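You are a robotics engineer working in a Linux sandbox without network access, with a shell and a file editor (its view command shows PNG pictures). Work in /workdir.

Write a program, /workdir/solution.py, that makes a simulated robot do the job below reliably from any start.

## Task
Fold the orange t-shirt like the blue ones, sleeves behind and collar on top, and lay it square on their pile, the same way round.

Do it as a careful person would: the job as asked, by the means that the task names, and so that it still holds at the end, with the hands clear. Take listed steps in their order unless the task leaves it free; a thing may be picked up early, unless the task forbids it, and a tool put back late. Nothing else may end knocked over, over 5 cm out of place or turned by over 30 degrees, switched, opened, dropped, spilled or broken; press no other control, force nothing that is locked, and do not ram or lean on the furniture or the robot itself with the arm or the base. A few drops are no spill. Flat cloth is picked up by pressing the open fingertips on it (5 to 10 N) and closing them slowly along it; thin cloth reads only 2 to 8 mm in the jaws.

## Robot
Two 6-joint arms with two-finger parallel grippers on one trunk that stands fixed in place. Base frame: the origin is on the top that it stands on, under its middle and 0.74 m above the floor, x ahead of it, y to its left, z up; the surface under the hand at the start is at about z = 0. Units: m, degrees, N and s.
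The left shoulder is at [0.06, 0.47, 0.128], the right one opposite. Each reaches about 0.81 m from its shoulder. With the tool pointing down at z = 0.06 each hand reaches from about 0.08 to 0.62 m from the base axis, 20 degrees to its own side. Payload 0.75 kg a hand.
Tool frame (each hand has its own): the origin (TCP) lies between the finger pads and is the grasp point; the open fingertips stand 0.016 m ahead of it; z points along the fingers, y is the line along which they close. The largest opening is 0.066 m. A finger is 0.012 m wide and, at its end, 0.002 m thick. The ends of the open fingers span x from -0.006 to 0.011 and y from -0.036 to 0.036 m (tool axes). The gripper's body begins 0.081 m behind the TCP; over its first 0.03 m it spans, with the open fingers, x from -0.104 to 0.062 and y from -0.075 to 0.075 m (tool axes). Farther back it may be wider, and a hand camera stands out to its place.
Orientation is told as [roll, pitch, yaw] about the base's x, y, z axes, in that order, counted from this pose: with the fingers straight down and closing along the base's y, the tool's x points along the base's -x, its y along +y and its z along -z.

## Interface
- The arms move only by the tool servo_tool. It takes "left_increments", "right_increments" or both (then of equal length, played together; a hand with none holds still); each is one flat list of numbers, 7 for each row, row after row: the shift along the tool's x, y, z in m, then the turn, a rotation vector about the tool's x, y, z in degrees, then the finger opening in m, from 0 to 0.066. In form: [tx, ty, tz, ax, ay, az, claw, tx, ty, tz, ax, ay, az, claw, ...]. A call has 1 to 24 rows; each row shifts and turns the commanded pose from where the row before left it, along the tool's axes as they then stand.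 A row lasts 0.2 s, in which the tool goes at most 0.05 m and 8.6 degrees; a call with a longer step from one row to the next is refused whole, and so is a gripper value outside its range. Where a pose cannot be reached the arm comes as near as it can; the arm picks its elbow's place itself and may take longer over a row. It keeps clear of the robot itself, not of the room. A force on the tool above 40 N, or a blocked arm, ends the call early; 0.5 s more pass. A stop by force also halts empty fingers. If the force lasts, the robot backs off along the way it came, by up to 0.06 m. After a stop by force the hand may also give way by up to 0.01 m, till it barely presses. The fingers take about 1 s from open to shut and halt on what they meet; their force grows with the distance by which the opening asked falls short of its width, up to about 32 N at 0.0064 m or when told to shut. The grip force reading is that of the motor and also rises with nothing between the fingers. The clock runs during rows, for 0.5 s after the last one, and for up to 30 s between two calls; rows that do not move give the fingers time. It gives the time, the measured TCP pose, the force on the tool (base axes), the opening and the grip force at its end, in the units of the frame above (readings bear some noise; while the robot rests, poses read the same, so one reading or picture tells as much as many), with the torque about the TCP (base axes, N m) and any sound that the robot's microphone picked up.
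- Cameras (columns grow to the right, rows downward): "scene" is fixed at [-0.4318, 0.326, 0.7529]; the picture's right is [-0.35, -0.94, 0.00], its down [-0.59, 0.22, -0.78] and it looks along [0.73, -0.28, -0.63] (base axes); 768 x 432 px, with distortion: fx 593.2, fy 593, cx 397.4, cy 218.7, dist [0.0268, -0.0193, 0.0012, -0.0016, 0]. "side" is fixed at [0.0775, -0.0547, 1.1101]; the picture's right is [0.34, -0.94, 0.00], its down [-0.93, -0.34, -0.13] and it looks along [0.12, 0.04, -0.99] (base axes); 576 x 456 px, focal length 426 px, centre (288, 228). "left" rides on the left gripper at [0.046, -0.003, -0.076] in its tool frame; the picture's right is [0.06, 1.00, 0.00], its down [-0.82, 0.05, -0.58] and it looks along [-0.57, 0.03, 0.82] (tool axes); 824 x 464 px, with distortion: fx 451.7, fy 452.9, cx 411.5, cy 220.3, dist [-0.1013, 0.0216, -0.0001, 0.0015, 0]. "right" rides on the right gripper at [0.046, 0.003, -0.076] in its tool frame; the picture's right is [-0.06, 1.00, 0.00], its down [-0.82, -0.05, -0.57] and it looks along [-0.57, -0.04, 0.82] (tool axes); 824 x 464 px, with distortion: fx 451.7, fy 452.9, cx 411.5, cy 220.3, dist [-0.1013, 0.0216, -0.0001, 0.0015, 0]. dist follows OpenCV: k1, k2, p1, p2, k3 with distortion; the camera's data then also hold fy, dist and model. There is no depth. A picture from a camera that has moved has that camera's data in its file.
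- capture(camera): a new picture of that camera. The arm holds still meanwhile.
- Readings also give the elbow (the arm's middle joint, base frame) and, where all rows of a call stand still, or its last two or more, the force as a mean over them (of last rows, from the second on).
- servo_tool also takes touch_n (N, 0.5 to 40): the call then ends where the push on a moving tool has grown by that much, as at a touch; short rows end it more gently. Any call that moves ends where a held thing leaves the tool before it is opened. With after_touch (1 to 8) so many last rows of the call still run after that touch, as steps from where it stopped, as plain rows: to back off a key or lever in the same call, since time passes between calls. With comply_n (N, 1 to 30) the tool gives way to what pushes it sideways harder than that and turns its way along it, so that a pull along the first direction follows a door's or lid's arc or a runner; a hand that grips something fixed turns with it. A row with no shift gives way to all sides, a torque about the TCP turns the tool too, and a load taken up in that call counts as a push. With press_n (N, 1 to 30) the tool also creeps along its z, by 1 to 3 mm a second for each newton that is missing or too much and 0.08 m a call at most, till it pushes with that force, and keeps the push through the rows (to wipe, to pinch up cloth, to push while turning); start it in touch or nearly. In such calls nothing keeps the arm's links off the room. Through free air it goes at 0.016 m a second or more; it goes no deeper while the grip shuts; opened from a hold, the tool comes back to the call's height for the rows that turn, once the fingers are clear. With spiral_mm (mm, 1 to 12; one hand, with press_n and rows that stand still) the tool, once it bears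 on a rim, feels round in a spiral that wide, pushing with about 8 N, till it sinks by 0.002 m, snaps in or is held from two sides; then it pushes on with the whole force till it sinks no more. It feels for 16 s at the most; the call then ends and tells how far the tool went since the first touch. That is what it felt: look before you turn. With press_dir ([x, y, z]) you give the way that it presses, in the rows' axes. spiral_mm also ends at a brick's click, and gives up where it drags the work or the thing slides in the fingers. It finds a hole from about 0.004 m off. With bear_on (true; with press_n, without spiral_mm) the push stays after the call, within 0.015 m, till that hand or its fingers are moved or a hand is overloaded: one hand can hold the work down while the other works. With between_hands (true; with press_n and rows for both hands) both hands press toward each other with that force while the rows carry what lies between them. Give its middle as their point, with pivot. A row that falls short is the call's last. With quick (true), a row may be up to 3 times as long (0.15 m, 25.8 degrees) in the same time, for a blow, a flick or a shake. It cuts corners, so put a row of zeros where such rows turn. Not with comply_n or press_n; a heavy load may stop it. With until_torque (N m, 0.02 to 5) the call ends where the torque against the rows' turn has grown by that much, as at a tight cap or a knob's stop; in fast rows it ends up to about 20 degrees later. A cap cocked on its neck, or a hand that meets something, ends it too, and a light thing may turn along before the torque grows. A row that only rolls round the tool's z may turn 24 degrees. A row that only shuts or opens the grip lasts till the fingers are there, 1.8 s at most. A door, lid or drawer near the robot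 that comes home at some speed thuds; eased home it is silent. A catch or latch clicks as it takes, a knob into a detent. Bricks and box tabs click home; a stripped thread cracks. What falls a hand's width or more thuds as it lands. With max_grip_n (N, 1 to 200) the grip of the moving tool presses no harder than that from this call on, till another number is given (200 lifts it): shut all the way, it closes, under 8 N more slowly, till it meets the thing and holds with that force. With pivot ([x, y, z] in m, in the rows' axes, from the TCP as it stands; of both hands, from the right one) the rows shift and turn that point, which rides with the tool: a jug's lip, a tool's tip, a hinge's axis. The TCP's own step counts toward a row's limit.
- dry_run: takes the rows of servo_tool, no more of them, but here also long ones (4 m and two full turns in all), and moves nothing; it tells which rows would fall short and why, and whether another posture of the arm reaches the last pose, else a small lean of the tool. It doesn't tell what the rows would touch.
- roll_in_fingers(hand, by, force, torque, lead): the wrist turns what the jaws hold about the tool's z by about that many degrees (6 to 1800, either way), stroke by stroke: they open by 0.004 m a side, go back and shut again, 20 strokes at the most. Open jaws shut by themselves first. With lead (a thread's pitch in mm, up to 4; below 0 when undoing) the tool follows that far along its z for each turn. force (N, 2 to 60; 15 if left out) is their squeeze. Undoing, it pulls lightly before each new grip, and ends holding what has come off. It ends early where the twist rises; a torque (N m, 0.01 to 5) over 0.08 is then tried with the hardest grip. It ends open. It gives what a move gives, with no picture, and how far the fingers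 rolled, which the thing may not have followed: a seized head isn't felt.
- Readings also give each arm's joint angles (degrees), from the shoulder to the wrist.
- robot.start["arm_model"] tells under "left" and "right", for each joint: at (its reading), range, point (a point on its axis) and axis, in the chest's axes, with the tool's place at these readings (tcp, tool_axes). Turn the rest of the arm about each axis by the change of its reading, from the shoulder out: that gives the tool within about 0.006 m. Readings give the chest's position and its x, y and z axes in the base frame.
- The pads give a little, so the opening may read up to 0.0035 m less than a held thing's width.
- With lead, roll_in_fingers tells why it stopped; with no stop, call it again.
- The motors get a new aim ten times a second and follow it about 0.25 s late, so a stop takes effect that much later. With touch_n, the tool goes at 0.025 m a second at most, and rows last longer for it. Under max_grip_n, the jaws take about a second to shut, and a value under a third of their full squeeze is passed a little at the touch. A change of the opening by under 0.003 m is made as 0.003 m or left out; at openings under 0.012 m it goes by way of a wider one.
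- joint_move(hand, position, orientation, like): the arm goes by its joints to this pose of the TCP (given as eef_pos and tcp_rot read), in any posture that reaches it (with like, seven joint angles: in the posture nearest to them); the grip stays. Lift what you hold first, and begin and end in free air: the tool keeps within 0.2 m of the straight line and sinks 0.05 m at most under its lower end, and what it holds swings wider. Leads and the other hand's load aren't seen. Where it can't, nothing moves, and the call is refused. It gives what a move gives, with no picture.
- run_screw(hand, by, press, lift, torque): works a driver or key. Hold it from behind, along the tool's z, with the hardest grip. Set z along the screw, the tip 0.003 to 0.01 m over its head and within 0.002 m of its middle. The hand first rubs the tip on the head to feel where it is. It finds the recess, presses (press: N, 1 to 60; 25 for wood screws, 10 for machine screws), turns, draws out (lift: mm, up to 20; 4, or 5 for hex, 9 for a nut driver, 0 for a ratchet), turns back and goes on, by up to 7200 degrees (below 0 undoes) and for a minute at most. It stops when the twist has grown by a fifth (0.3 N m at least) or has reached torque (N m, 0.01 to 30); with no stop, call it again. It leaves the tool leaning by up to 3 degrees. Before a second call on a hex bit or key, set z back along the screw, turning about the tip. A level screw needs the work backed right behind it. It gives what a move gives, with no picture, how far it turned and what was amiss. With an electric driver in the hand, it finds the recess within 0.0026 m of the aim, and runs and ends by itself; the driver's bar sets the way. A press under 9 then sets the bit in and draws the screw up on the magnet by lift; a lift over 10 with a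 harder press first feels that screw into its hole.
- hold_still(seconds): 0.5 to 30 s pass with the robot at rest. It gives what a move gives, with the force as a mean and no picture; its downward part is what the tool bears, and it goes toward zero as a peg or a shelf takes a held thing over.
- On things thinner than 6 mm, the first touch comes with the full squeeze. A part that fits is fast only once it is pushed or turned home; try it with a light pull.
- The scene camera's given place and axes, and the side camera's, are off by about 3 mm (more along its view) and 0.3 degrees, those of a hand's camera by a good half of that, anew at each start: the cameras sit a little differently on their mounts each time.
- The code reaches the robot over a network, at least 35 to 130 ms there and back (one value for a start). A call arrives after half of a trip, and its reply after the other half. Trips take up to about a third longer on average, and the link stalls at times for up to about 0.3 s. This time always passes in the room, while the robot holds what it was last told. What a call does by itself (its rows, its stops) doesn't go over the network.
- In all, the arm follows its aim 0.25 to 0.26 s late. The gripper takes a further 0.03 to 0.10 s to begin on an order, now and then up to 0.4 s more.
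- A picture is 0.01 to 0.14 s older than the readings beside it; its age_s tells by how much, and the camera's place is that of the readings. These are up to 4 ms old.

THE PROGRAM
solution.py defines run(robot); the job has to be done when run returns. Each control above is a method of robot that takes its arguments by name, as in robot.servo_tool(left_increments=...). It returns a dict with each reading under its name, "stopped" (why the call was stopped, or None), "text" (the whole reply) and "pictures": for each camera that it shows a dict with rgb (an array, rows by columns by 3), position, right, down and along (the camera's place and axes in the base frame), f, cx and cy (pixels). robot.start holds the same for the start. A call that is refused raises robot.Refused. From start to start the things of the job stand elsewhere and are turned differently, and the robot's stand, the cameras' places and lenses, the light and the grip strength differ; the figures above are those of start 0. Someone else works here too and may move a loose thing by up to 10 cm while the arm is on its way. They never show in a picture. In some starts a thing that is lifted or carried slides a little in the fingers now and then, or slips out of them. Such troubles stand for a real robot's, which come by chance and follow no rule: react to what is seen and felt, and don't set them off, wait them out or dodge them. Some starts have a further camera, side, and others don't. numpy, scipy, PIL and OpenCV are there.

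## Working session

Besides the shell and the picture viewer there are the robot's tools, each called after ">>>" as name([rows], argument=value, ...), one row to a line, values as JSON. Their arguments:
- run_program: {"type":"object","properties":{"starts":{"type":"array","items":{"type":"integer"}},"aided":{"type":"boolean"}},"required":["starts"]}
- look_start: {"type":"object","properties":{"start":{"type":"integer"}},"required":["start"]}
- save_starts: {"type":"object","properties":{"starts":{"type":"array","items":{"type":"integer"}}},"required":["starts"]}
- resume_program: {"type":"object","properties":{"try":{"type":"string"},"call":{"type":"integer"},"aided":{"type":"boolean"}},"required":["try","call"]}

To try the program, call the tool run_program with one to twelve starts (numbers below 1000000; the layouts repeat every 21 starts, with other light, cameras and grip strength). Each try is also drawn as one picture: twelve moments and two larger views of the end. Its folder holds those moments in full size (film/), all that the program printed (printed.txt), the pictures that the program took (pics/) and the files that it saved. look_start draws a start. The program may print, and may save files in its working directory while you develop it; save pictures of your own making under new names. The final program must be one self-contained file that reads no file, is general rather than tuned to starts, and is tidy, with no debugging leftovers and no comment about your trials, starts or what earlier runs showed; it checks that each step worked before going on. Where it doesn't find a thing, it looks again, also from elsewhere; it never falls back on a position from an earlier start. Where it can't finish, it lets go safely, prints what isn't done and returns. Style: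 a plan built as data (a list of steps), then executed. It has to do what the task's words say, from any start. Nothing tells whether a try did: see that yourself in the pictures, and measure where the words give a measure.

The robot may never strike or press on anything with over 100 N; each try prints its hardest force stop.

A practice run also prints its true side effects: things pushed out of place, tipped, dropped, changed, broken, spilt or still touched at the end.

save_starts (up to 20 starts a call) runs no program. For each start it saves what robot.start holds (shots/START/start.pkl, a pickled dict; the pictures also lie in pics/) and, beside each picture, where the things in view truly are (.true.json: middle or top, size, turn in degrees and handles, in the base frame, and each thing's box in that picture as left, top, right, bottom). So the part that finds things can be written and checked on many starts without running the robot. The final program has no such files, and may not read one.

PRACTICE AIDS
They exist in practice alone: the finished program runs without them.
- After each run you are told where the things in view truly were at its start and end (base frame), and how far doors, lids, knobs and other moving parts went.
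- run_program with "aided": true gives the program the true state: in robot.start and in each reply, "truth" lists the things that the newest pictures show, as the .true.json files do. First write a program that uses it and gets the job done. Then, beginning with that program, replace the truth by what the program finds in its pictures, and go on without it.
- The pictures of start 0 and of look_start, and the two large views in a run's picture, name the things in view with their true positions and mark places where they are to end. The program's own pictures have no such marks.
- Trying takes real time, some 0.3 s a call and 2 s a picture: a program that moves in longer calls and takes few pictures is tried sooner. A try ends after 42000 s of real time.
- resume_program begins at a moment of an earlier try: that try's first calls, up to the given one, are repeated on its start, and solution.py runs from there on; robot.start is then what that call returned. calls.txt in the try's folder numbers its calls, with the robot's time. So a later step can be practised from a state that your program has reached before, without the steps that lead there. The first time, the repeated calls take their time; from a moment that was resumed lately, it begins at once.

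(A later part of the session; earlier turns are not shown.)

```bash
cd /workdir; cat src/b_see.py
```

```text
# ---------------------------------------------------------------- pictures

CELL, CORNER, CELLS = 0.002, -0.11 - 0.5j, (345, 560)
GRID = CORNER + CELL * (np.arange(CELLS[0])[:, None] + 1j * np.arange(CELLS[1]))
OUTLINE_STEP = 0.004


def on_grid(layer, places):
    """A layer of the table's grid, read at any places."""
    cell = (np.asarray(places) - CORNER) / CELL
    return ndimage.map_coordinates(layer, [cell.real, cell.imag], order=1, output=float)


def grown(mask, distance):
    if not mask.any():
        return mask
    return ndimage.distance_transform_edt(~mask) <= distance / CELL


def largest(mask):
    labels, count = ndimage.label(mask)
    return labels == 1 + np.argmax(np.bincount(labels.ravel())[1:]) if count else mask


def unseen(layer):
    """The hidden parts of a layer; shadows along an edge are too thin to count."""
    return grown(~grown(abs(layer) > 0.5, 0.01), 0.016)


def filled(layer, other):
    """A layer with its unseen parts taken from another."""
    return np.where(unseen(layer) & (abs(other) > abs(layer)), other, layer)


class Picture:
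    """A picture in which orange and blue are 1, other things -1, and the dark robot 0."""

    def __init__(self, data):
        self.data = data
        self.position = np.array(data["position"], float)
        self.axes = np.array([data["right"], data["down"], data["along"]], float)
        rgb = cv2.GaussianBlur(data["rgb"].astype(np.float32), (0, 0), 0.6)
        light = rgb.sum(-1)
        warmth = (1.5 * rgb[..., 0] - 0.5 * light) / (light + 30)
        grey, coloured = abs(warmth) < 0.06, (warmth > 0.2) | (warmth < -0.12)
        table = max(np.percentile(light[grey], 85) if grey.any() else 0,
                    1.7 * np.median(light[coloured]) if coloured.any() else 0)
        bright = light > 0.52 * table
        if (grey & bright).any():
            warmth -= np.median(warmth[grey & bright])
        orange = (warmth > 0.15) & (light > 0.15 * table)
        blue = (warmth < -0.095) & (light > 0.1 * table)
        self.orange = np.where(orange, 1, -1.0 * (bright | blue)).astype(np.float32)
        self.blue = np.where(blue, 1, -1.0 * bright).astype(np.float32) * ~orange
        self.shade = np.log(data["rgb"][..., 0] + 5.0)

    def read(self, layer, places, z):
        """What a layer shows at places at the height z; 0 outside the picture."""
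        x, y, depth = np.moveaxis((raised(places, z) - self.position) @ self.axes.T, -1, 0)
        x, y = x / np.maximum(depth, 1e-3), y / np.maximum(depth, 1e-3)
        r = x * x + y * y
        k1, k2, p1, p2, k3 = self.data.get("dist", (0,) * 5)
        gain = 1 + k1 * r + k2 * r ** 2 + k3 * r ** 3
        column = (x * gain + 2 * p1 * x * y + p2 * (r + 2 * x * x)) * self.data["f"]
        row = (y * gain + p1 * (r + 2 * y * y) + 2 * p2 * x * y) * self.data.get("fy", self.data["f"])
        pixel = [row + self.data["cy"], column + self.data["cx"]]
        return ndimage.map_coordinates(layer, pixel, order=1) * (r < 2)

    def align(self, reference, z):
        """Turn a hand's camera, whose aim reads some degrees off, to agree with a map of the shirt."""
        seen = self.read(self.orange, GRID, z)
        shirt = largest(seen > 0.5)
        rim = grown(shirt, 0.012) & grown(seen < -0.5, 0.012) & (abs(seen) > 0.5)
        if rim.sum() < 300:
            return
        rays, sign = raised(GRID[rim][::4], z) - self.position, np.sign(seen[rim][::4])

        def misfit(turn, layer):
            turned = Rotation.from_rotvec(turn, degrees=True).apply(rays)
            hits = below(self.position + turned * (z - self.position[2]) / turned[:, 2:])
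            return 0.0005 * np.dot(turn, turn) - np.mean(sign * on_grid(layer, hits))

        coarse, fine = (ndimage.gaussian_filter(reference, blur) for blur in (3, 1.2))
        turns = np.mgrid[-6:7, -6:7, -4:5:4].reshape(3, -1).T
        turn = min(turns, key=lambda turn: misfit(turn, coarse))
        turn = minimize(misfit, turn, (fine,), "Nelder-Mead",
                        options={"initial_simplex": turn + np.eye(4, 3), "xatol": 0.05}).x
        self.axes = Rotation.from_rotvec(turn, degrees=True).apply(self.axes)

    def shift_of(self, reference, place, z):
        """How far the shirt lies from its map around a place, and how well the two then agree."""
        reach, play = 35, 15

        def patch(size):
            steps = CELL * np.arange(-size, size + 1)
            return place + steps[:, None] + 1j * steps

        seen = self.read(self.orange, patch(reach), z) * np.exp(-abs(patch(reach) - place) ** 2 / 0.05 ** 2)
        known = on_grid(reference, patch(reach + play))
        score = cv2.matchTemplate(known.astype(np.float32), seen.astype(np.float32), cv2.TM_CCORR)
        shifts = place - patch(play)
        best = np.argmax(score - 1.2e5 * abs(shifts) ** 2)
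        return shifts.flat[best], score.flat[best] / (abs(seen).sum() + 1)


def area(cells):
    return np.count_nonzero(cells) * CELL ** 2


def cloth_and_print(seen):
    """The cells of a map that belong to the orange shirt, and those of its white print."""
    orange = largest(ndimage.binary_closing(seen > 0))
    cloth = ndimage.binary_fill_holes(orange)
    return cloth, ndimage.binary_opening(cloth & ~orange & (seen < -0.5), iterations=2)


class Shirt:
    """The orange shirt as seen from above."""

    def __init__(self, seen):
        self.seen = seen
        self.mask, white = cloth_and_print(seen)
        if area(self.mask) < 0.008:
            raise Trouble("the orange shirt is not in sight")
        self.places, self.white = GRID[self.mask], GRID[white]
        self.print = self.white.mean() if 0.6 < area(white) / PRINT_AREA < 1.45 else None
        smooth = ndimage.gaussian_filter(self.mask.astype(float), 1) > 0.5
        contours = cv2.findContours(smooth.astype(np.uint8), cv2.RETR_EXTERNAL, cv2.CHAIN_APPROX_NONE)[0]
        columns, rows = max(contours, key=len)[:, 0].T
        line = ndimage.gaussian_filter1d(GRID[rows, columns], 1.5, mode="wrap")
        if (line.conj() * np.roll(line, -1)).imag.sum() < 0:
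            line = line[::-1]
        self.outline = line = spaced(np.r_[line, line[0]], OUTLINE_STEP)
        before, after = np.roll(line, 6), np.roll(line, -6)
        self.sharpness = ((before - line) / unit(after - before)).imag

    def inside(self, place, depth=0.02):
        """The place that far in from a point of the outline."""
        near = self.places[abs(self.places - place) < 0.04]
        return place + depth * unit(near.mean() - place)

    def match(self, shape):
        """For each point of the outline, how far the stretch from there on is from a shape, and its frame."""
        shape = spaced(shape, OUTLINE_STEP)
        count, middle = len(self.outline), shape.mean()
        stretch = self.outline[(np.arange(count)[:, None] + np.arange(len(shape))) % count]
        turn = unit(stretch @ (shape - middle).conj())
        origin = stretch.mean(1) - turn * middle
        misfit = np.sqrt(np.mean(abs(stretch - origin[:, None] - turn[:, None] * shape) ** 2, 1))
        return misfit, list(map(Frame, origin, turn))

    def best_match(self, shape):
        misfit, frames = self.match(shape)
        return misfit.min(), frames[misfit.argmin()]

    def corner(self, score):
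        """The point of the outline with the best score, sharp corners preferred."""
        return self.outline[np.argmax(score + 2.5 * self.sharpness)]

    def extreme(self, frame, direction):
        """The corner that lies farthest in a direction of a frame."""
        return self.corner((frame.own(self.outline) / heading(direction)).real)

    def neck(self, expected):
        """The outline, begun where it is most like the neck's middle near a place, and how far from it it is."""
        half = round(abs(np.diff(NECK)).sum() / 2 / OUTLINE_STEP)
        misfit = np.roll(self.match(NECK)[0], half) + (abs(self.outline - expected) > 0.08)
        return np.roll(self.outline, -np.argmin(misfit)), misfit.min()


def fit_pile(picture, guess, reach, turn):
    """The pile's frame near a guess, and the share of its outline that the picture confirms."""
    own = spaced(PILE_OUTLINE, 0.008)
    outward = -1j * unit(np.roll(own, -1) - np.roll(own, 1))

    def edges(pose, blur):
        frame = Frame(pose[0] + 1j * pose[1], heading(300 * pose[2]))
        places, normals = frame(own), frame.axis * outward
        facing = ((below(picture.position) - places) / normals).real > 0
        depths = blur * np.array([[-1.5], [-0.9], [-0.3], [0.3], [0.9], [1.5]])
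        blue = picture.read(picture.blue, places + depths * normals, np.where(facing, 0.006, PILE_TOP - 0.004))
        return frame, (blue[:3].mean(0) - blue[3:].mean(0)) / 2

    def misfit(pose, blur):
        return -edges(pose, blur)[1].mean()

    steps, turns = np.arange(-reach, reach + 1e-6, 0.015), np.arange(-turn, turn + 1, 10)
    poses = [(guess.origin.real + x, guess.origin.imag + y, (angle(guess.axis) + t) / 300)
             for x in steps for y in steps for t in turns]
    pose = np.array(min(poses, key=lambda pose: misfit(pose, 0.015)))
    for blur in (0.012, 0.005):
        pose = minimize(misfit, pose, (blur,), "Nelder-Mead",
                        options={"initial_simplex": pose + blur * np.eye(4, 3), "xatol": 3e-4}).x
    frame, found = edges(pose, 0.008)
    return frame, np.mean(found > 0.4)


def find_pile(picture):
    """The frame of the blue pile in a picture, or None."""
    blue = largest(picture.read(picture.blue, GRID, PILE_TOP) > 0.5)
    if area(blue) < 0.01:
        return None
    frame, confirmed = fit_pile(picture, Frame(GRID[blue].mean(), 1), 0.06, 50)
    return frame if confirmed > 0.33 else None


class Package:
    """The shirt on the pile: how far off it lies, and its faults, each as a share of what is allowed."""

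    def __init__(self, picture, pile):
        steps = np.arange(-0.2, 0.2, CELL)
        own = steps[:, None] + 1j * steps
        orange, blue, shade = (picture.read(layer, pile(own), PACKAGE_TOP)
                               for layer in (picture.orange, picture.blue, picture.shade))
        cloth, white = cloth_and_print(orange)
        self.offset, self.faults = None, {"does not lie face up on the pile": np.inf}
        if area(white) < PRINT_AREA / 2:
            return
        places, middle = own[cloth], own[white].mean() - 1j * PRINT.imag
        size = np.array([PILE_LENGTH, PILE_WIDTH])
        ends = np.median([span(places, across=across) for across in (-0.06, -0.045, 0.045, 0.06)], 0)
        sides = np.median([span(places, along=along) for along in (-0.08, -0.04, 0, 0.04)], 0)
        edges = np.array([ends, sides]) - size[:, None] * [-0.5, 0.5]
        beyond = np.maximum(abs(own.real) - size[0] / 2, abs(own.imag) - size[1] / 2)
        collar = (own.real > 0.035) & (abs((own - middle).imag) < 0.06)
        plain = ndimage.binary_erosion(orange > 0.9, iterations=4) & cloth & ~collar
        self.offset = edges[0].mean() + 1j * edges[1, 1]
        self.faults = {
            "has an edge off the pile's": abs(edges).max() / 0.022,
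            "differs from the pile in size": abs([np.ptp(places.real), np.ptp(places.imag)] - size).max() / 0.024,
            "sticks out": beyond[cloth].max() / 0.017,
            "is not square": abs(PILE_OUTLINE[:, None] - places).min(1).max() / 0.036,
            "has its collar off the middle": abs(middle.imag - sides.mean()) / 0.02,
            "has a fold across its print": (1 - area(white) / PRINT_AREA) / 0.11,
            "is not smooth": np.percentile(ndimage.gaussian_gradient_magnitude(shade, 1.2)[plain], 95) / 0.068,
            "lies beside the pile": area((blue > 0.5) & (beyond > 0.025)) / 0.002}
```

```bash
cd /workdir; cat src/c_arms.py
```

```text
# ---------------------------------------------------------------- arm geometry
# A pose is the fingertips' x, y and z; the hand's outward tilt, lean and spin, counted
# from straight down in the plane of its arm; and the opening.

def pose_at(place, z, tilt=0, spin=0, opening=0):
    return np.array([place.real, place.imag, z, tilt, 0, spin, opening], float)


def shifted(pose, by):
    return pose + np.r_[by, 0, 0, 0, 0]


def opened(pose, opening):
    return np.r_[pose[:6], opening]


def turning(axis, degrees):
    return Rotation.from_rotvec(np.asarray(degrees)[..., None] * axis, degrees=True)


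def upright(yaw, pitch=0):
    """Tool axes with level fingertips, pitched so that the fingers point towards the yaw."""
    return turning([0, 0, 1], yaw) * turning([0, -1, 0], pitch) * TOOL_DOWN


def bearing(hand, points):
    return angle(below(points) - SHOULDER[hand])


def tool_axes(hand, poses):
    own = Rotation.from_euler("YXZ", poses[..., 3:6] * [-1, 1, 1], degrees=True)
    return turning([0, 0, 1], bearing(hand, poses)) * own * TOOL_DOWN


def posed(hand, tips, axes, opening=0):
    own = turning([0, 0, 1], -bearing(hand, tips)) * axes * TOOL_DOWN
    angles = own.as_euler("YXZ", degrees=True) * [-1, 1, 1]
    return np.concatenate([tips, angles, np.full_like(tips[..., :1], opening)], -1)


def sag(hand, points):
    return SAG * abs(below(points) - SHOULDER[hand])[..., None] * [0, 0, 1]


def motor_aim(hand, poses):
    """The TCP's place and axes that bring the fingertips to these poses."""
    axes = tool_axes(hand, poses)
    return poses[..., :3] - axes.apply(TCP_TO_TIP) + sag(hand, poses), axes


def strain(hand, poses):
    """How far the wrist is from the shoulder, and how far it is bent."""
    tilt, lean = np.radians(poses[..., 3]), np.radians(poses[..., 4])
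    out = abs(below(poses) - SHOULDER[hand]) - WRIST_TO_TIP * np.sin(tilt) * np.cos(lean)
    out = np.hypot(out, WRIST_TO_TIP * np.sin(lean))
    up = (poses[..., :3] + sag(hand, poses))[..., 2] - SHOULDER_Z + WRIST_TO_TIP * np.cos(tilt) * np.cos(lean)
    distance = np.hypot(out, up)
    cosine = (FOREARM ** 2 + distance ** 2 - UPPER_ARM ** 2) / (2 * FOREARM * distance)
    return distance, 90 + np.degrees(np.arctan2(up, out) - np.arccos(cosine.clip(-1, 1)) - tilt)


def in_reach(hand, poses):
    """The poses, tilted outward as far as the arm needs and drawn in where it is too short."""
    more = np.arange(0, 125, 0.5)
    options = poses[:, None] + more[:, None] * [0, 0, 0, 1, 0, 0, 0]
    distance, bend = strain(hand, options)
    excess = np.maximum(500 * (distance - 0.59), bend - 120).clip(0)
    best = np.arange(len(poses)), np.argmin(excess + 1e-5 * more, 1)
    poses = options[best]
    poses[:, :3] -= raised(heading(bearing(hand, poses)) * (distance[best] - 0.598).clip(0), 0)
    return poses


def hull(hand, pose, fingers=True):
    """Points on the outside of a gripper."""
    slices = [(-0.097, -0.106, 0.06, 0.06), (-0.13, -0.106, 0.07, 0.06), (-0.21, -0.045, 0.045, 0.045)]
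    if fingers:
        half = pose[6] / 2 + 0.004
        slices += [(0, -0.009, 0.009, half), (-0.025, -0.01, 0.01, half + 0.008), (-0.05, -0.015, 0.015, half + 0.018)]
    points = [(x, y, z) for z, back, front, side in slices
              for x in np.linspace(back, front, 5) for y in (-side, 0, side)]
    return pose[:3] + tool_axes(hand, pose).apply(points)


# A pinch: the ridge is the way that the pinched fold runs; with a pitch, the fingers lean towards it.
# The fold should be `thickness` thick, and the hand must be able to spin on by `spin` afterwards.
Grip = namedtuple("Grip", "place ridge opening pitch thickness spin z", defaults=(0.036, None, EMPTY, 0, 0))


def grip_poses(hand, grip, pile):
    """The poses in which a hand can make a pinch, best first."""
    turn, pitch = (a.ravel() for a in np.meshgrid(np.arange(-180, 180, 15), np.arange(-30, 51, 6)))
    if grip.pitch is None:
        cost = (wrap(2 * turn) / 60) ** 2 + (pitch / 20) ** 2
    else:
        cost = (turn / 10) ** 2 + (pitch / 10) ** 2
        pitch = pitch + grip.pitch
    tips = np.tile(raised(grip.place, grip.z), (len(turn), 1))
    poses = posed(hand, tips, upright(angle(grip.ridge) + turn, pitch), grip.opening)
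    distance, bend = strain(hand, poses + [0, 0, 0.025, 0, 0, 0, 0])
    cost += (np.maximum(abs(poses[:, 5]), abs(poses[:, 5] + grip.spin)) / 135) ** 6 + (poses[:, 5] / 200) ** 2
    fit = (distance < 0.589) & (bend < 118) & (abs(poses[:, 5]) < SPIN_LIMIT) & (pitch > -36) & (pitch < 52)
    for pose in poses[fit][np.argsort(cost[fit])]:
        points = hull(hand, pose)
        own = pile.own(below(points[points[:, 2] < PILE_TOP + 0.005]))
        on_pile = (abs(own.real) < PILE_LENGTH / 2 + 0.004) & (abs(own.imag) < PILE_WIDTH / 2 + 0.004)
        if points[:, 0].max() < FAR_LIMIT and not on_pile.any():
            yield pose


PARK = {"left": pose_at(0.253 + 0.623j, 0.285, 20, 0, WIDE_OPEN),
        "right": pose_at(0.273 - 0.552j, 0.285, 20, 0, WIDE_OPEN)}


# ---------------------------------------------------------------- moving

class Arms:
    """The two arms: where they were sent, and what they last reported."""

    def __init__(self, robot):
        self.robot, self.reading = robot, robot.start
        self.sent, self.astray = {}, set()
        self.take_stock(HANDS)

    def measured(self, hand):
        axes = Rotation.from_euler("xyz", self.reading[f"{hand}_tcp_rot"], degrees=True) * TOOL_DOWN
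        tip = self.reading[f"{hand}_eef_pos"] + axes.apply(TCP_TO_TIP)
        return posed(hand, tip, axes, min(self.reading[f"{hand}_opening"], WIDE_OPEN))

    def take_stock(self, hands):
        """After a stop the arms go on from where they are."""
        for hand in hands:
            pose = self.measured(hand)
            self.sent[hand] = opened(shifted(pose, -sag(hand, pose)), self.sent.get(hand, pose)[6])
            self.astray.add(hand)

    def holds(self, hand):
        return self.sent[hand][6] == 0 and self.reading[f"{hand}_opening"] > EMPTY

    def is_parked(self, hand):
        return np.allclose(self.sent[hand], PARK[hand], atol=1e-3)

    def picture(self, camera):
        return Picture(self.robot.capture(camera=camera)["pictures"][camera])

    def track(self, ways, step, turn):
        """Poses for the hands together through their waypoints, at most a step and a turn apart."""
        count = max(len(way) for way in ways.values())
        at = np.linspace(0, count, max(120, 12 * count) + 1)
        dense, effort = {}, np.full(len(at) - 1, 1e-6)
        for hand, way in ways.items():
            corners = np.array([self.sent[hand], *way])
            poses = np.stack([np.interp(at, range(len(corners)), part) for part in corners.T], 1)
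            poses[1:] = in_reach(hand, poses[1:])
            axes = tool_axes(hand, poses)
            effort = np.max([effort, np.linalg.norm(np.diff(poses[:, :3], axis=0), axis=1) / step,
                             np.degrees((axes[:-1].inv() * axes[1:]).magnitude()) / turn], 0)
            dense[hand] = poses
        effort = np.r_[0, np.cumsum(effort)]
        shares = np.ones(int(np.ceil(effort[-1])))
        if len(shares) > 2:
            shares = np.r_[0.5, shares[1:], 0.5]
        at = effort[-1] * np.cumsum(shares) / shares.sum()
        return {hand: np.stack([np.interp(at, effort, part) for part in poses.T], 1)
                for hand, poses in dense.items()}

    def rows(self, tracks, longest):
        """The tracks as servo rows, split where a row would be too long."""
        steps = {}
        for hand, poses in tracks.items():
            places, axes = motor_aim(hand, np.array([self.sent[hand], *poses]))
            back = axes[:-1].inv()
            steps[hand] = np.c_[back.apply(np.diff(places, axis=0)), (back * axes[1:]).as_rotvec(degrees=True),
                                np.array(poses)[:, 6].clip(0, WIDE_OPEN)]
        sizes = [np.linalg.norm(step[:, i:i + 3], axis=1) / limit
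                 for step in steps.values() for i, limit in ((0, 0.0499), (3, 8.59))]
        parts = np.ceil(np.max(sizes, 0) / longest).clip(1).astype(int)
        return {f"{hand}_increments": np.array([
            np.r_[turning(row[3:6], -k / n).apply(row[:3] / n), row[3:6] / n, row[6]]
            for row, n in zip(step, parts) for k in range(n)]) for hand, step in steps.items()}

    def play(self, tracks, quick=False):
        rows = self.rows(tracks, 3 if quick else 1)
        self.sent.update({hand: poses[-1] for hand, poses in tracks.items()})
        fell_short = False
        for first in range(0, len(next(iter(rows.values()))), 24):
            call = {name: part[first:first + 24].ravel().tolist() for name, part in rows.items()}
            self.reading = self.robot.servo_tool(**call, quick=quick)
            if self.reading["stopped"]:
                self.take_stock(tracks)
                raise Trouble(self.reading["stopped"])
            fell_short |= "out of reach" in self.reading["text"]
        if fell_short:
            self.astray.update(tracks)
            if any(np.linalg.norm((self.measured(hand) - self.sent[hand])[:3]) > 0.03 for hand in tracks):
                self.take_stock(tracks)
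                raise Trouble("a place was out of reach")

    def move(self, ways, step=0.046, rest=0, quick=False):
        tracks = self.track(ways, 0.09, 18) if quick else self.track(ways, step, 8.2)
        self.play({hand: [*poses] + [poses[-1]] * rest for hand, poses in tracks.items()}, quick)

    def nudge(self, shifts):
        self.play({hand: [shifted(self.sent[hand], by)] for hand, by in shifts.items()})

    def set_fingers(self, hands, opening):
        self.play({hand: [opened(self.sent[hand], opening)] for hand in hands})

    def can_move(self, ways):
        rows = self.rows(self.track(ways, 0.08, 20), 10)
        call = {name: part[:24].ravel().tolist() for name, part in rows.items()}
        return "every row is in reach" in self.robot.dry_run(**call)["text"]

    def park(self, hands=HANDS):
        """Take empty hands out of the way and out of the cameras' view."""
        ways = {}
        for hand in hands:
            if not self.is_parked(hand):
                ways[hand] = [shifted((self.sent[hand] + PARK[hand]) / 2, [0.02, 0, 0.03]), PARK[hand]]
        if ways:
            self.move(ways, quick=True)
        for hand in sorted(self.astray & set(hands)):
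            place, axes = motor_aim(hand, PARK[hand])
            self.reading = self.robot.joint_move(
                hand=hand, position=place.tolist(), like=[0, 0, 0, 90, 0, 90, 0],
                orientation=(axes * TOOL_DOWN).as_euler("xyz", degrees=True).tolist())
            if self.reading["stopped"]:
                self.take_stock([hand])
                raise Trouble(self.reading["stopped"])
            self.astray.remove(hand)

    def view(self, place, height=0.52):
        """A picture from above a place, by the camera of the nearer hand."""
        hand, other = sorted(HANDS, key=lambda hand: abs(place - SHOULDER[hand]))
        out = place - SHOULDER[hand]
        reach = np.clip(abs(out), 0.3, 0.45)
        tilt = np.degrees(np.arctan2(abs(out) - reach, height))
        pose = np.r_[raised(SHOULDER[hand] + reach * unit(out), height), CAMERA_DOWN + [tilt, 0, 0], WIDE_OPEN]
        self.park([other])
        self.move({hand: [shifted(pose, tool_axes(hand, pose).apply(CAMERA_TO_TIP))]}, rest=2, quick=True)
        return self.picture(hand)

    def approach(self, grips, pile):
        """Ways to just above the pinches that keep clear of the robot and of each other, or None."""
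        ways, taken = {}, np.array([[9.0, 9, 9]])
        for hand, grip in grips.items():
            refused = []
            for pose in grip_poses(hand, grip, pile):
                points = hull(hand, pose)
                crowded = grip.pitch is None and cdist(points, taken).min() < 0.03
                if crowded or any(abs(pose - other).max() < 20 for other in refused):
                    continue
                ways[hand] = [shifted(pose, [0, 0, z]) for z in (0.13, 0.03, 0)]
                if self.can_move(ways):
                    taken = points
                    break
                refused.append(ways.pop(hand)[-1])
                if len(refused) > 7:
                    break
            if hand not in ways:
                return None
        return ways

    def pinch(self, shirt, choices, pile):
        """Pinch the cloth in the first of the chosen ways that the arms can take, and lift it a little."""
        for grips in choices:
            ways = self.approach(grips, pile)
            if ways:
                break
        else:
            raise OutOfReach("the place to pinch is out of reach")
        self.move({hand: way[:1] for hand, way in ways.items()}, quick=True)
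        self.move({hand: way[1:2] for hand, way in ways.items()}, step=0.04, rest=1)
        self.aim(shirt, grips)
        self.gather(grips)
        self.check_hold(grips)
        return grips

    def gather(self, grips):
        """Close the fingers along the cloth and lift it; where too little comes up, once more and wider."""
        for wider in (0, 0.008):
            self.press(grips)
            if wider:
                self.play({hand: [opened(self.sent[hand], grip.opening + wider)] for hand, grip in grips.items()})
            self.set_fingers(grips, 0)
            self.nudge({hand: [0, 0, self.measured(hand)[2] + 0.015 - self.sent[hand][2]] for hand in grips})
            grips = {hand: grip for hand, grip in grips.items() if self.reading[f"{hand}_opening"] < grip.thickness}
            if not grips:
                return

    def aim(self, shirt, grips):
        """Bring the fingertips over their places on the cloth, as the hands' own cameras see it."""
        aims = {}
        for hand, grip in grips.items():
            shift, agreement = self.picture(hand).shift_of(shirt.seen, grip.place, grip.z + 0.005)
            if agreement < 0.55:
                raise Trouble("the shirt no longer lies as it was seen")
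            aims[hand] = grip.place + shift
        for _ in range(3):
            errors = {hand: aim - below(self.measured(hand)) for hand, aim in aims.items()}
            if max(map(abs, errors.values())) < 0.003:
                break
            self.nudge({hand: raised(error, -0.004) for hand, error in errors.items()})

    def press(self, grips, force=10):
        """Lower the open fingertips until they press on the cloth."""
        self.move({hand: [shifted(self.sent[hand], [0, 0, grip.z - 0.002 - self.measured(hand)[2]])]
                   for hand, grip in grips.items()}, step=0.015)
        for _ in range(6):
            shifts = {}
            for hand in grips:
                missing = force - self.reading[f"{hand}_wrist_force"][2]
                give = abs(below(self.sent[hand]) - SHOULDER[hand]) ** 2 / 280
                if missing > 2.5:
                    shifts[hand] = [0, 0, -np.clip(missing * give + 0.001, 0.003, 0.012)]
            if not shifts:
                break
            self.nudge(shifts)

    def check_hold(self, hands):
        for hand in hands:
            if not self.holds(hand):
                raise Trouble(f"the {hand} hand holds no cloth")

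    def release(self, hands, opening=0.025):
        """Open the fingers a little and draw them out of the cloth."""
        self.set_fingers(hands, opening)
        ways = {}
        for hand in hands:
            back = tool_axes(hand, self.sent[hand]).apply([0, 0, -0.04])
            ways[hand] = [shifted(self.sent[hand], back + [0, 0, 0.06])]
        self.move(ways, step=0.035)


def line_direction(line):
    """The direction of a line from the right hand to the left one; 90 when they are side by side."""
    return wrap(angle(line) - 90) + 90


class Hold:
    """Both hands on one line of the cloth, which runs from the right hand to the left one.

    A waypoint is the line's middle, its direction and its height, and may end with how far
    the left and the right hand roll about the line and how much higher the right hand is.
    A new length is reached at the next waypoint.  The hands' bodies stay above the floor and off the wall.
    """

    def __init__(self, arms, grips, floor=0.015):
        self.arms, self.floor = arms, floor
        left, right = (arms.measured(hand) for hand in HANDS)
        self.middle, self.height, line = below(left + right) / 2, (left[2] + right[2]) / 2, below(left - right)
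        self.direction, self.length = line_direction(line), abs(line)
        self.state = np.array([self.length, self.middle, self.direction, self.height, 0, 0, 0])
        self.axes, self.trims = {}, {hand: np.zeros(3) for hand in HANDS}
        for hand, grip in grips.items():
            closing = below(tool_axes(hand, arms.sent[hand]).apply([0, 1, 0]))
            self.axes[hand] = upright(angle(closing) - 90 - self.direction, grip.pitch or 0)

    def go(self, *waypoints, step=0.046, rest=0):
        corners = np.array([self.state] + [(self.length, *waypoint, 0, 0, 0)[:7] for waypoint in waypoints])
        at = np.arange(1, 4 * len(waypoints) + 1) / 4
        parts = np.array([np.interp(at, range(len(corners)), part) for part in corners.T])
        middle, (length, _, direction, z, *rolls, rise) = parts[1], parts.real
        ways = {}
        for hand, side, roll in zip(HANDS, (0.5, -0.5), rolls):
            tips = raised(middle + side * length * heading(direction), z + (0.5 - side) * rise) + self.trims[hand]
            axes = turning([0, 0, 1], direction) * turning([1, 0, 0], roll) * self.axes[hand]
            poses = in_reach(hand, posed(hand, tips, axes))
            wanted, tilted = (below(tool.inv().apply(raised(heading(direction), 0)))
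                              for tool in (axes, tool_axes(hand, poses)))
            spins = np.r_[self.arms.sent[hand][5], poses[:, 5] + angle(wanted / tilted)]
            poses[:, 5] = np.unwrap(spins, period=360)[1:].clip(-SPIN_LIMIT, SPIN_LIMIT)
            for pose in poses:
                body = hull(hand, pose, fingers=False)
                pose[:3] += [min(0, FAR_LIMIT - body[:, 0].max()), 0, max(0, self.floor - body[:, 2].min())]
            ways[hand] = poses
        self.state = corners[-1]
        self.middle, self.direction, self.height = waypoints[-1][:3]
        self.arms.move(ways, step, rest)
        self.arms.check_hold(HANDS)

    def trim(self):
        """From here on, make up for how far the hands have come to rest off their places."""
        self.trims = {hand: (self.arms.sent[hand] - self.arms.measured(hand))[:3] for hand in HANDS}
```

```bash
cd /workdir; cat src/d_job.py
```

```text
# ---------------------------------------------------------------- looking

class Job:
    """What is known of the shirt and the pile, and what has been done so far."""

    def __init__(self, robot):
        self.arms = Arms(robot)
        self.cameras = [name for name in ("side", "scene") if name in robot.start["pictures"]]
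        self.shirt = self.pile = self.package = None
        self.pile_in_view = None    # the pile in a hand's picture, where the side camera doesn't show it
        self.pile_from_above = False
        self.taken = []      # the steps begun since the last fresh beginning
        self.left_at = {}    # where the last finished step left what it "held", the "neck", "crease" or "package"
        self.draws = 0       # times drawn out in a row
        self.missed = []     # places where a pinch caught nothing
        self.layings = 0     # times laid on the pile
        self.aim_off = 0     # how far off the aim on the pile has turned out to be

    def look(self):
        self.package = None
        self.arms.park()
        fixed = {name: self.arms.picture(name) for name in self.cameras}
        if "package" in self.left_at:
            self.look_at_shirt(fixed, PACKAGE_TOP)
            self.look_at_package(fixed)
        else:
            self.look_at_shirt(fixed, 0.005)
            self.look_at_pile(fixed)
        self.arms.park()

    def look_at_shirt(self, fixed, z):
        """Map the shirt from above; the hands' cameras fill in what the fixed one can't see."""
        maps = {name: picture.read(picture.orange, GRID, z) for name, picture in fixed.items()}
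        seen, viewed = maps.get("side", np.zeros(CELLS)), np.zeros(CELLS, bool)
        for _ in range(5):
            known = filled(seen, maps["scene"])
            shirt = largest(known > 0.5)
            if area(shirt) < 0.008:
                shirt = abs(GRID - WORK_MIDDLE) < 0.3
            blind = GRID[largest(grown(shirt, 0.012) & unseen(seen) & ~viewed)]
            if len(blind) < 100:
                break
            place = blind[np.argmin(abs(blind - blind.mean()))]
            picture = self.arms.view(place)
            picture.align(known, z)
            seen = filled(seen, picture.read(picture.orange, GRID, z))
            viewed |= abs(GRID - place) < 0.06
        self.shirt = Shirt(filled(seen, maps["scene"]))

    def look_at_pile(self, fixed):
        self.pile_from_above = False
        for name, picture in fixed.items():
            pile = find_pile(picture)
            if pile:
                self.pile, self.pile_from_above = pile, name == "side"
                return
        for place in PILE_SEARCH:
            self.pile = self.pile or find_pile(self.arms.view(place))
        if not self.pile:
            raise Trouble("the blue pile is not in sight")

    def look_at_package(self, fixed):
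        """Compare the shirt with the pile from where the pile was measured."""
        if self.pile_from_above:
            self.package = Package(fixed["side"], self.pile)
        else:
            self.package = Package(self.arms.view(self.pile.origin, SURVEY_HEIGHTS[0]), self.pile_in_view)

    def survey_pile(self):
        """Measure the pile from two heights, which shows how far the hand's camera aims off."""
        pictures = [self.arms.view(self.pile.origin, height) for height in SURVEY_HEIGHTS]
        self.arms.park()
        high, low = (find_pile(picture) for picture in pictures)
        if not (high and low):
            raise Trouble("the blue pile is not in sight")
        share = (SURVEY_HEIGHTS[1] - PILE_TOP) / (SURVEY_HEIGHTS[0] - SURVEY_HEIGHTS[1])
        self.pile = Frame(low.origin + share * (low.origin - high.origin), unit(low.axis + high.axis))
        self.pile_in_view = high

    def pinch(self, choices):
        return self.arms.pinch(self.shirt, choices, self.pile)


# ---------------------------------------------------------------- how the shirt lies
# Each of these gives what its step needs to know, or None where the shirt doesn't lie that way.

def uncrossed(left, right):
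    return abs(line_direction(left - right) - 90) < 118


def tips(job):
    """Points of the outline, those farthest from where the shirt was last held first."""
    shirt = job.shirt
    score = abs(shirt.outline - job.left_at.get("held", shirt.places.mean()))
    for place in job.missed:
        score[abs(shirt.outline - place) < 0.04] -= 0.1
    found = []
    for _ in range(8):
        found.append(shirt.corner(score))
        score[abs(shirt.outline - found[-1]) < 0.04] = -1
    return found


def long_ends(job):
    """The two ends of a shirt that was drawn out long enough for them to be corners."""
    low = tips(job)[0]
    held = job.shirt.corner(abs(job.shirt.outline - low))
    return [(low, held)] if job.draws and abs(held - low) > 0.45 - 0.03 * job.draws else None


def diagonals(job):
    """Each corner of an open hem with the sleeve across from it; first the pair that ends face up."""
    shirt = job.shirt
    misfit, frame = shirt.best_match(HEM)
    found = [(shirt.extreme(frame, left), shirt.extreme(frame, right)) for left, right in ((50, -135), (135, -50))]
    found = [ends for ends in found if abs(ends[0] - ends[1]) > 0.36 and uncrossed(*ends)]
    if area(shirt.white) > PRINT_AREA / 7:
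        found.reverse()
    return found if found and misfit < 0.012 and not job.draws else None


def open_sides(job):
    """Shoulders whose sleeve lies open, each with the hem's corner below it."""
    shirt, found = job.shirt, []
    hem_misfit, hem = shirt.best_match(HEM)
    for mirror, order in ((np.asarray, 1), (np.conj, -1)):
        misfit, frame = shirt.best_match(mirror(SLEEVE)[::order])
        corner, shoulder = shirt.extreme(frame, angle(mirror(heading(150)))), frame(mirror(SHOULDER_PINCH))
        is_hem = hem_misfit < 0.01 and abs(hem(HEM[1:3]) - frame(mirror(SLEEVE[3]))).min() < 0.07
        if misfit < 0.0046 and not is_hem and 0.24 < abs(corner - shoulder) < 0.42 and uncrossed(corner, shoulder):
            found.append((misfit, shirt.inside(corner), shoulder))
    return [side[1:] for side in sorted(found)] if found and "held" in job.left_at and not job.draws else None


def along_shoulder(shirt, outline, run):
    """The place to pinch a shoulder, so far along the outline from the neck's middle (left is positive)."""
    return shirt.inside(outline[round(run / OUTLINE_STEP)], 0.021)


def chest(job):
    """The outline from the neck on of a shirt that was laid flat, the neck's frame, and whether it is face up."""
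    shirt = job.shirt
    outline, misfit = shirt.neck(job.left_at.get("neck", np.inf))
    left, right = (along_shoulder(shirt, outline, run) for run in (SHOULDER_RUN, -SHOULDER_RUN))
    frame = Frame(outline[0], -1j * unit(left - right))
    face_up = area(abs(shirt.white - frame(PRINT)) < 0.08) > PRINT_AREA / 7
    return (outline, frame, face_up) if misfit < (0.008 if face_up else 0.0055) else (None, None, None)


def side_to_turn(job):
    """The far side of a shirt that lies across, face down."""
    outline, frame, face_up = chest(job)
    if outline is None or face_up:
        return None
    side = job.shirt.inside(job.shirt.extreme(frame, 150)), along_shoulder(job.shirt, outline, SHOULDER_RUN)
    return [side] if 0.24 < abs(side[0] - side[1]) < 0.42 and uncrossed(*side) else None


def shoulders(job):
    """The left and right shoulder of a shirt that lies flat, face up.

    A left sleeve that lies on the chest falls out if that shoulder is taken close to the collar.
    """
    outline, _, face_up = chest(job)
    if not face_up:
        return None
    runs = COLLAR_RUN if spread_frame(job) and not ready_to_fold(job) else SHOULDER_RUN, -SHOULDER_RUN
    both = [along_shoulder(job.shirt, outline, run) for run in runs]
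    return both if abs(both[0] - both[1]) > 0.17 and uncrossed(*both) else None


def spread_frame(job):
    """The frame, at the print, of a shirt spread face up with its collar far; and its half width."""
    shirt = job.shirt
    if shirt.print is None:
        return None
    frame, stations = Frame(shirt.print, 1), np.arange(-0.22, -0.095, 0.01)
    for _ in range(3):
        own = frame.own(shirt.places)
        sides = np.array([span(own, along=along) for along in stations])
        slope, offset = np.polyfit(stations, sides.mean(1), 1)
        frame = Frame(frame(1j * offset), frame.axis * unit(1 + 1j * slope))
    own, half_widths = frame.own(shirt.places), np.diff(sides)[:, 0] / 2
    ends = np.array([span(own, across=across) for across in (-0.06, 0.06)])
    hem = np.array([span(own, across=across)[0] for across in (-FOLD_LINE, FOLD_LINE)])
    checks = [abs(angle(frame.axis)) < 30,
              abs(half_widths - HALF_WIDTH).max() < 0.022,
              abs(frame.own(shirt.print).imag - PRINT.imag) < 0.025,
              abs(ends - [-0.26, 0.15]).max() < 0.032,
              hem.max() < -0.245]
    return (frame, np.median(half_widths)) if all(checks) else None


def ready_to_fold(job):
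    """The same, if the left sleeve shows beside the body."""
    found = spread_frame(job)
    if found is None:
        return None
    own = found[0].own(job.shirt.places)
    return found if max(span(own, along=along)[1] for along in (0, 0.02, 0.04)) > HALF_WIDTH + 0.018 else None


def halved_frame(job):
    """The frame, at the crease, of a shirt with its hem folded behind; and its length."""
    shirt = job.shirt
    if shirt.print is None or "crease" not in job.left_at:
        return None
    frame, stations = Frame(shirt.print, FOLD_PLACE.axis), np.arange(-0.09, 0.091, 0.01)
    for _ in range(3):
        own = frame.own(shirt.places)
        slope, offset = np.polyfit(stations, [span(own, across=across)[0] for across in stations], 1)
        frame = Frame(frame(offset), frame.axis * unit(1 - 1j * slope))
    own = frame.own(shirt.places)
    sides = np.median([span(own, along=along) for along in (0.02, 0.025, 0.03)], 0)
    middle = (sides.mean() - PRINT.imag) / 2
    length = np.mean([span(own, across=middle + across)[1] for across in (-0.055, 0.055)])
    checks = [abs(angle(frame.axis / FOLD_PLACE.axis)) < 25,
              abs(sides - middle - [-HALF_WIDTH, HALF_WIDTH]).max() < 0.04,
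              abs(frame.own(shirt.print).real - HALF_LINE) < 0.03,
              -0.015 < length - PILE_LENGTH < 0.024]
    return (Frame(frame(1j * middle), frame.axis), length) if all(checks) else None


def package_shoulders(job):
    """The left and right shoulder of a shirt that lies face up on the pile."""
    if not job.package or job.package.offset is None:
        return None
    own = job.pile.own(job.shirt.places)
    right, left = span(own, along=0.06) + [0.026, -0.026]
    both = [job.pile(span(own, across=across)[1] - 0.026 + 1j * across) for across in (left, right)]
    return both if 0.1 < left - right < 0.2 else None


# ---------------------------------------------------------------- the steps
# Each is given what the look found, and returns where it has left which part of the shirt.

def pair(left, right, middle, direction, opening=0.036):
    """Pinches for both hands on a line that will be carried to a middle and a direction."""
    grips = {}
    for hand, place, side in zip(HANDS, (left, right), (0.14, -0.14)):
        swing = angle((middle + side * heading(direction) - SHOULDER[hand]) / (place - SHOULDER[hand]))
        grips[hand] = Grip(place, left - right, opening, spin=direction - line_direction(left - right) - swing)
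    return grips


def trail(arms, hand):
    """Hang the shirt from one hand and lay it out long."""
    over = HANG_PLACE[hand]
    arms.move({hand: [shifted(arms.sent[hand], [0, 0, 0.16]), pose_at((over + WORK_MIDDLE) / 2, 0.36, 20),
                      pose_at(over, 0.54, 40)]}, rest=1)
    arms.check_hold([hand])
    arms.move({hand: [pose_at(over + share * (TRAIL_END - over), z, 38)
                      for share, z in ((0.03, 0.48), (0.55, 0.27), (1, 0.03))]})
    arms.release([hand], 0.035)
    return {"held": TRAIL_END}


def lay_flat(job, hold, start, end, drop, direction=90):
    """Hang the shirt, which reaches `drop` below the hands, and lay it down from start to end."""
    way = unit(end - start)
    hold.go((hold.middle, hold.direction, max(hold.height, 0.14)), (start + 0.09 * way, direction, drop + 0.05), rest=1)
    hold.go((start, direction, drop + 0.01), (end - 0.08 * way, direction, 0.085), (end, direction, 0.02))
    job.arms.release(HANDS, 0.03)
    return {"held": end}


def draw_out(job, tips):
    own = job.pile.own(job.shirt.places)
    on_pile = job.shirt.places[(abs(own.real) < 0.07) & (abs(own.imag) < 0.05)]
    if area(on_pile) > 0.004:
        place = on_pile[np.argmin(abs(on_pile - job.pile(0.05 + 0.04j)))]
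        choices = [{hand: Grip(place, job.pile.axis, 0.04, z=PILE_TOP + 0.025)} for hand in reversed(HANDS)]
    else:
        choices = [{hand: Grip(job.shirt.inside(tip), job.shirt.inside(tip) - tip, 0.04)}
                   for hand in HANDS for tip in tips]
    job.taken.clear()
    job.missed.append(tips[0])
    hand, = job.pinch(choices)
    job.missed.clear()
    return trail(job.arms, hand)


def open_by_ends(job, choices):
    start, end = 0.14 + 0.12j, 0.465 + 0.195j
    hold = Hold(job.arms, job.pinch(pair(*map(job.shirt.inside, ends), start, 105) for ends in choices))
    hold.length = 0.32
    return lay_flat(job, hold, start, end, 0.34, 105)


def lay_across(job, sides):
    """Lay the shirt with its collar to the right, where either hand reaches either shoulder.

    It is drawn towards the robot, so that the held sleeve, which may land on top, is the right one.
    """
    aside = np.clip(job.pile(PILE_OUTLINE).imag.max() + 0.06, 0, 0.04)
    start, end = 0.53 + (0.17 + aside) * 1j, 0.2 + 0.175j + aside * (0.5 + 1j)
    hold = Hold(job.arms, job.pinch(pair(*side, end, 86) for side in sides))
    hold.length = max(hold.length, 0.345)
    return {**lay_flat(job, hold, start, end, 0.35, 86), "neck": end + 0.11 - 0.225j}


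def lay_lengthwise(job, hold):
    start, end = 0.115 + 0.18j, 0.485 + 0.18j
    return {**lay_flat(job, hold, start, end, 0.38), "neck": end + 0.05}


def spread(job, shoulders):
    grips = pair(*shoulders, WORK_MIDDLE, 90)
    hold = Hold(job.arms, job.pinch([grips, dict(reversed(grips.items()))]))
    hold.length = np.clip(0.26, hold.length + 0.02, hold.length + 0.04)
    return lay_lengthwise(job, hold)


def take_back(job, shoulders):
    """Lift a poorly laid shirt off the pile, so that it falls open, and learn from how far off it lay."""
    grips = {hand: Grip(place, (shoulders[0] - shoulders[1]) * side, 0.032, 30, z=PILE_TOP + 0.015)
             for hand, place, side in zip(HANDS, shoulders, (-1, 1))}
    hold = Hold(job.arms, job.pinch([grips]))
    job.taken.clear()
    job.left_at = {}
    off = job.aim_off + 0.6 * job.package.offset
    job.aim_off = unit(off) * min(abs(off), 0.012)
    hold.length += 0.02
    hold.go((hold.middle, hold.direction, 0.14), (WORK_MIDDLE - 0.15j, 90, 0.36))
    return lay_lengthwise(job, hold)


def fold_hem_behind(job, found):
    """Hang the shirt over its middle line and lay it down with the hem half underneath."""
    frame, half_width = found
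    pile = FOLD_PLACE.own(job.pile(PILE_OUTLINE))
    place = Frame(FOLD_PLACE(np.clip(pile.real.max() + 0.04, 0, 0.04)), FOLD_PLACE.axis)
    direction = angle(place.axis) + 90
    sides = frame(-HALF_LINE + (half_width - 0.018) * np.array([1j, -1j]))
    hold = Hold(job.arms, job.pinch([pair(*sides, place.origin, direction, 0.034)]))
    hold.length += 0.02
    hold.go((hold.middle, hold.direction, 0.12), (place(0.255), direction, 0.25), rest=1)
    hold.go((place(0.25), direction, 0.208), (place(0.06), direction, 0.058, -15, -20),
            (place(0.005), direction, 0.017, -25, -40), step=0.035)
    job.arms.release(HANDS, 0.02)
    return {"crease": place.origin, "neck": place(PILE_LENGTH - 0.01)}


def lay_on_pile(job, found):
    """Hang the shirt from its left fold line and lay it on the pile so that both sides turn under."""
    frame, length = found
    if not job.pile_from_above:
        job.survey_pile()
    crease_end, collar_end = 0.02, 0.155
    hold = Hold(job.arms, job.pinch([{
        "left": Grip(frame(collar_end + 1j * FOLD_LINE), frame.axis, 0.05, -19, FOUR_LAYERS),
        "right": Grip(frame(crease_end + 1j * FOLD_LINE), frame.axis, 0.052, 27, FOUR_LAYERS)}]),
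        floor=PILE_TOP + 0.02)
    hold.length += 0.018
    way = zigzag(Frame(job.pile((crease_end + collar_end - length) / 2 - job.aim_off), job.pile.axis), hold.length)
    over, direction, z = way[0][:3]
    hold.go((hold.middle - 0.06j * frame.axis, hold.direction, 0.2),
            (max(over.real, CLEAR_OF_TRUNK) + 1j * over.imag, direction, z), rest=1)
    hold.trim()
    job.left_at, job.layings = {"package": job.pile.origin}, job.layings + 1
    hold.go(*way, step=0.025)
    job.arms.release(HANDS)
    return job.left_at


def zigzag(target, length):
    """Waypoints over the pile, with as long a drag as the left arm's reach allows."""
    def furthest(along):
        across = np.arange(-0.2, 0.1, 0.002)
        return across[np.argmax(abs(target(along + length / 2 + 1j * across) - SHOULDER["left"]) < 0.8)]

    share = np.interp(furthest(0), [LONG_DRAG[:, 1].min(), SHORT_DRAG[:, 1].min()], [1, 0])
    way = []
    for along, left, right, z, left_roll, right_roll, rise in SHORT_DRAG + share * (LONG_DRAG - SHORT_DRAG):
        left = max(left, furthest(along))
        tip = target(along + length / 2 + 1j * left)
        direction = angle(target.axis) + np.degrees(np.arcsin(min((left - right) / length, 0.55)))
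        half = length / 2 * heading(direction)
        left_roll *= np.clip((0.74 - abs(tip - SHOULDER["left"])) / 0.14, 0, 1)
        right_roll += 25 * np.clip((0.145 - abs(tip - 2 * half - TRUNK)) / 0.03, 0, 1)
        way.append((tip - half, direction, PILE_TOP + z, left_roll, right_roll, rise))
    return way


# ---------------------------------------------------------------- the plan

# After each look the last step is taken whose `find` gives something and that has tries left.
Step = namedtuple("Step", "name find act tries")
PLAN = [
    Step("draw the shirt out", tips, draw_out, 1),
    Step("open it by its ends", long_ends, open_by_ends, 2),
    Step("open it by hem and sleeve", diagonals, open_by_ends, 2),
    Step("lay it across by a shoulder", open_sides, lay_across, 2),
    Step("turn it over", side_to_turn, lay_across, 2),
    Step("spread it face up", shoulders, spread, 5),
    Step("fold the hem behind", ready_to_fold, fold_hem_behind, 3),
    Step("lay it on the pile with the sleeves behind", halved_frame, lay_on_pile, 3),
    Step("take it back off the pile", package_shoulders, take_back, 2),
]
MOST_STEPS, STEPS_TO_REDO = 40, 6


def take_next_step(job):
    for step in reversed(PLAN):
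        found = step.find(job) if job.taken.count(step) < step.tries else None
        if found is None:
            continue
        print(step.name)
        job.taken.append(step)
        try:
            job.left_at = step.act(job, found)
        except OutOfReach as trouble:
            print(f"  {trouble}")
            continue
        job.draws = job.draws + 1 if step is PLAN[0] else 0
        return


def put_down(job):
    """Lay the shirt out long with a hand that still holds it up."""
    arms = job.arms
    carrier = [hand for hand in HANDS if arms.holds(hand) and arms.sent[hand][2] > 0.06][:1]
    others = [hand for hand in HANDS if hand not in carrier and not arms.is_parked(hand)]
    if others:
        arms.release(others, 0.035)
        arms.park(others)
    if carrier:
        job.left_at = {}
        job.left_at, job.draws = trail(arms, *carrier), 1


def let_go(job):
    """Put down whatever the hands still hold, and take them clear, one by one if need be."""
    arms = job.arms
    for move in [lambda: put_down(job)] + [lambda hand=hand: arms.park([hand]) for hand in 2 * HANDS]:
        try:
            move()
        except (Trouble, arms.robot.Refused) as trouble:
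            print(f"  while letting go: {trouble}")


def is_to_stay(job, steps_left):
    """Whether the shirt on the pile is neat, or so nearly that one more laying is unlikely to better it."""
    worst = max(job.package.faults.values())
    return worst <= 1 + 0.05 * (job.layings - 1) or steps_left < STEPS_TO_REDO


def faults(job):
    shares = job.package.faults if job.package else {"is not folded and on the pile": np.inf}
    return ", ".join(fault for fault, share in shares.items() if share > 1)


def run(robot):
    job = Job(robot)
    for steps_left in range(MOST_STEPS, -1, -1):
        try:
            job.look()
            if not steps_left or job.package and is_to_stay(job, steps_left):
                break
            if job.package:
                print(f"  the shirt {faults(job)}")
            take_next_step(job)
        except (Trouble, robot.Refused) as trouble:
            print(f"  {trouble}")
            let_go(job)
    print(f"Not done: the shirt {faults(job)}." if faults(job) else "The shirt lies folded on the pile.")
```

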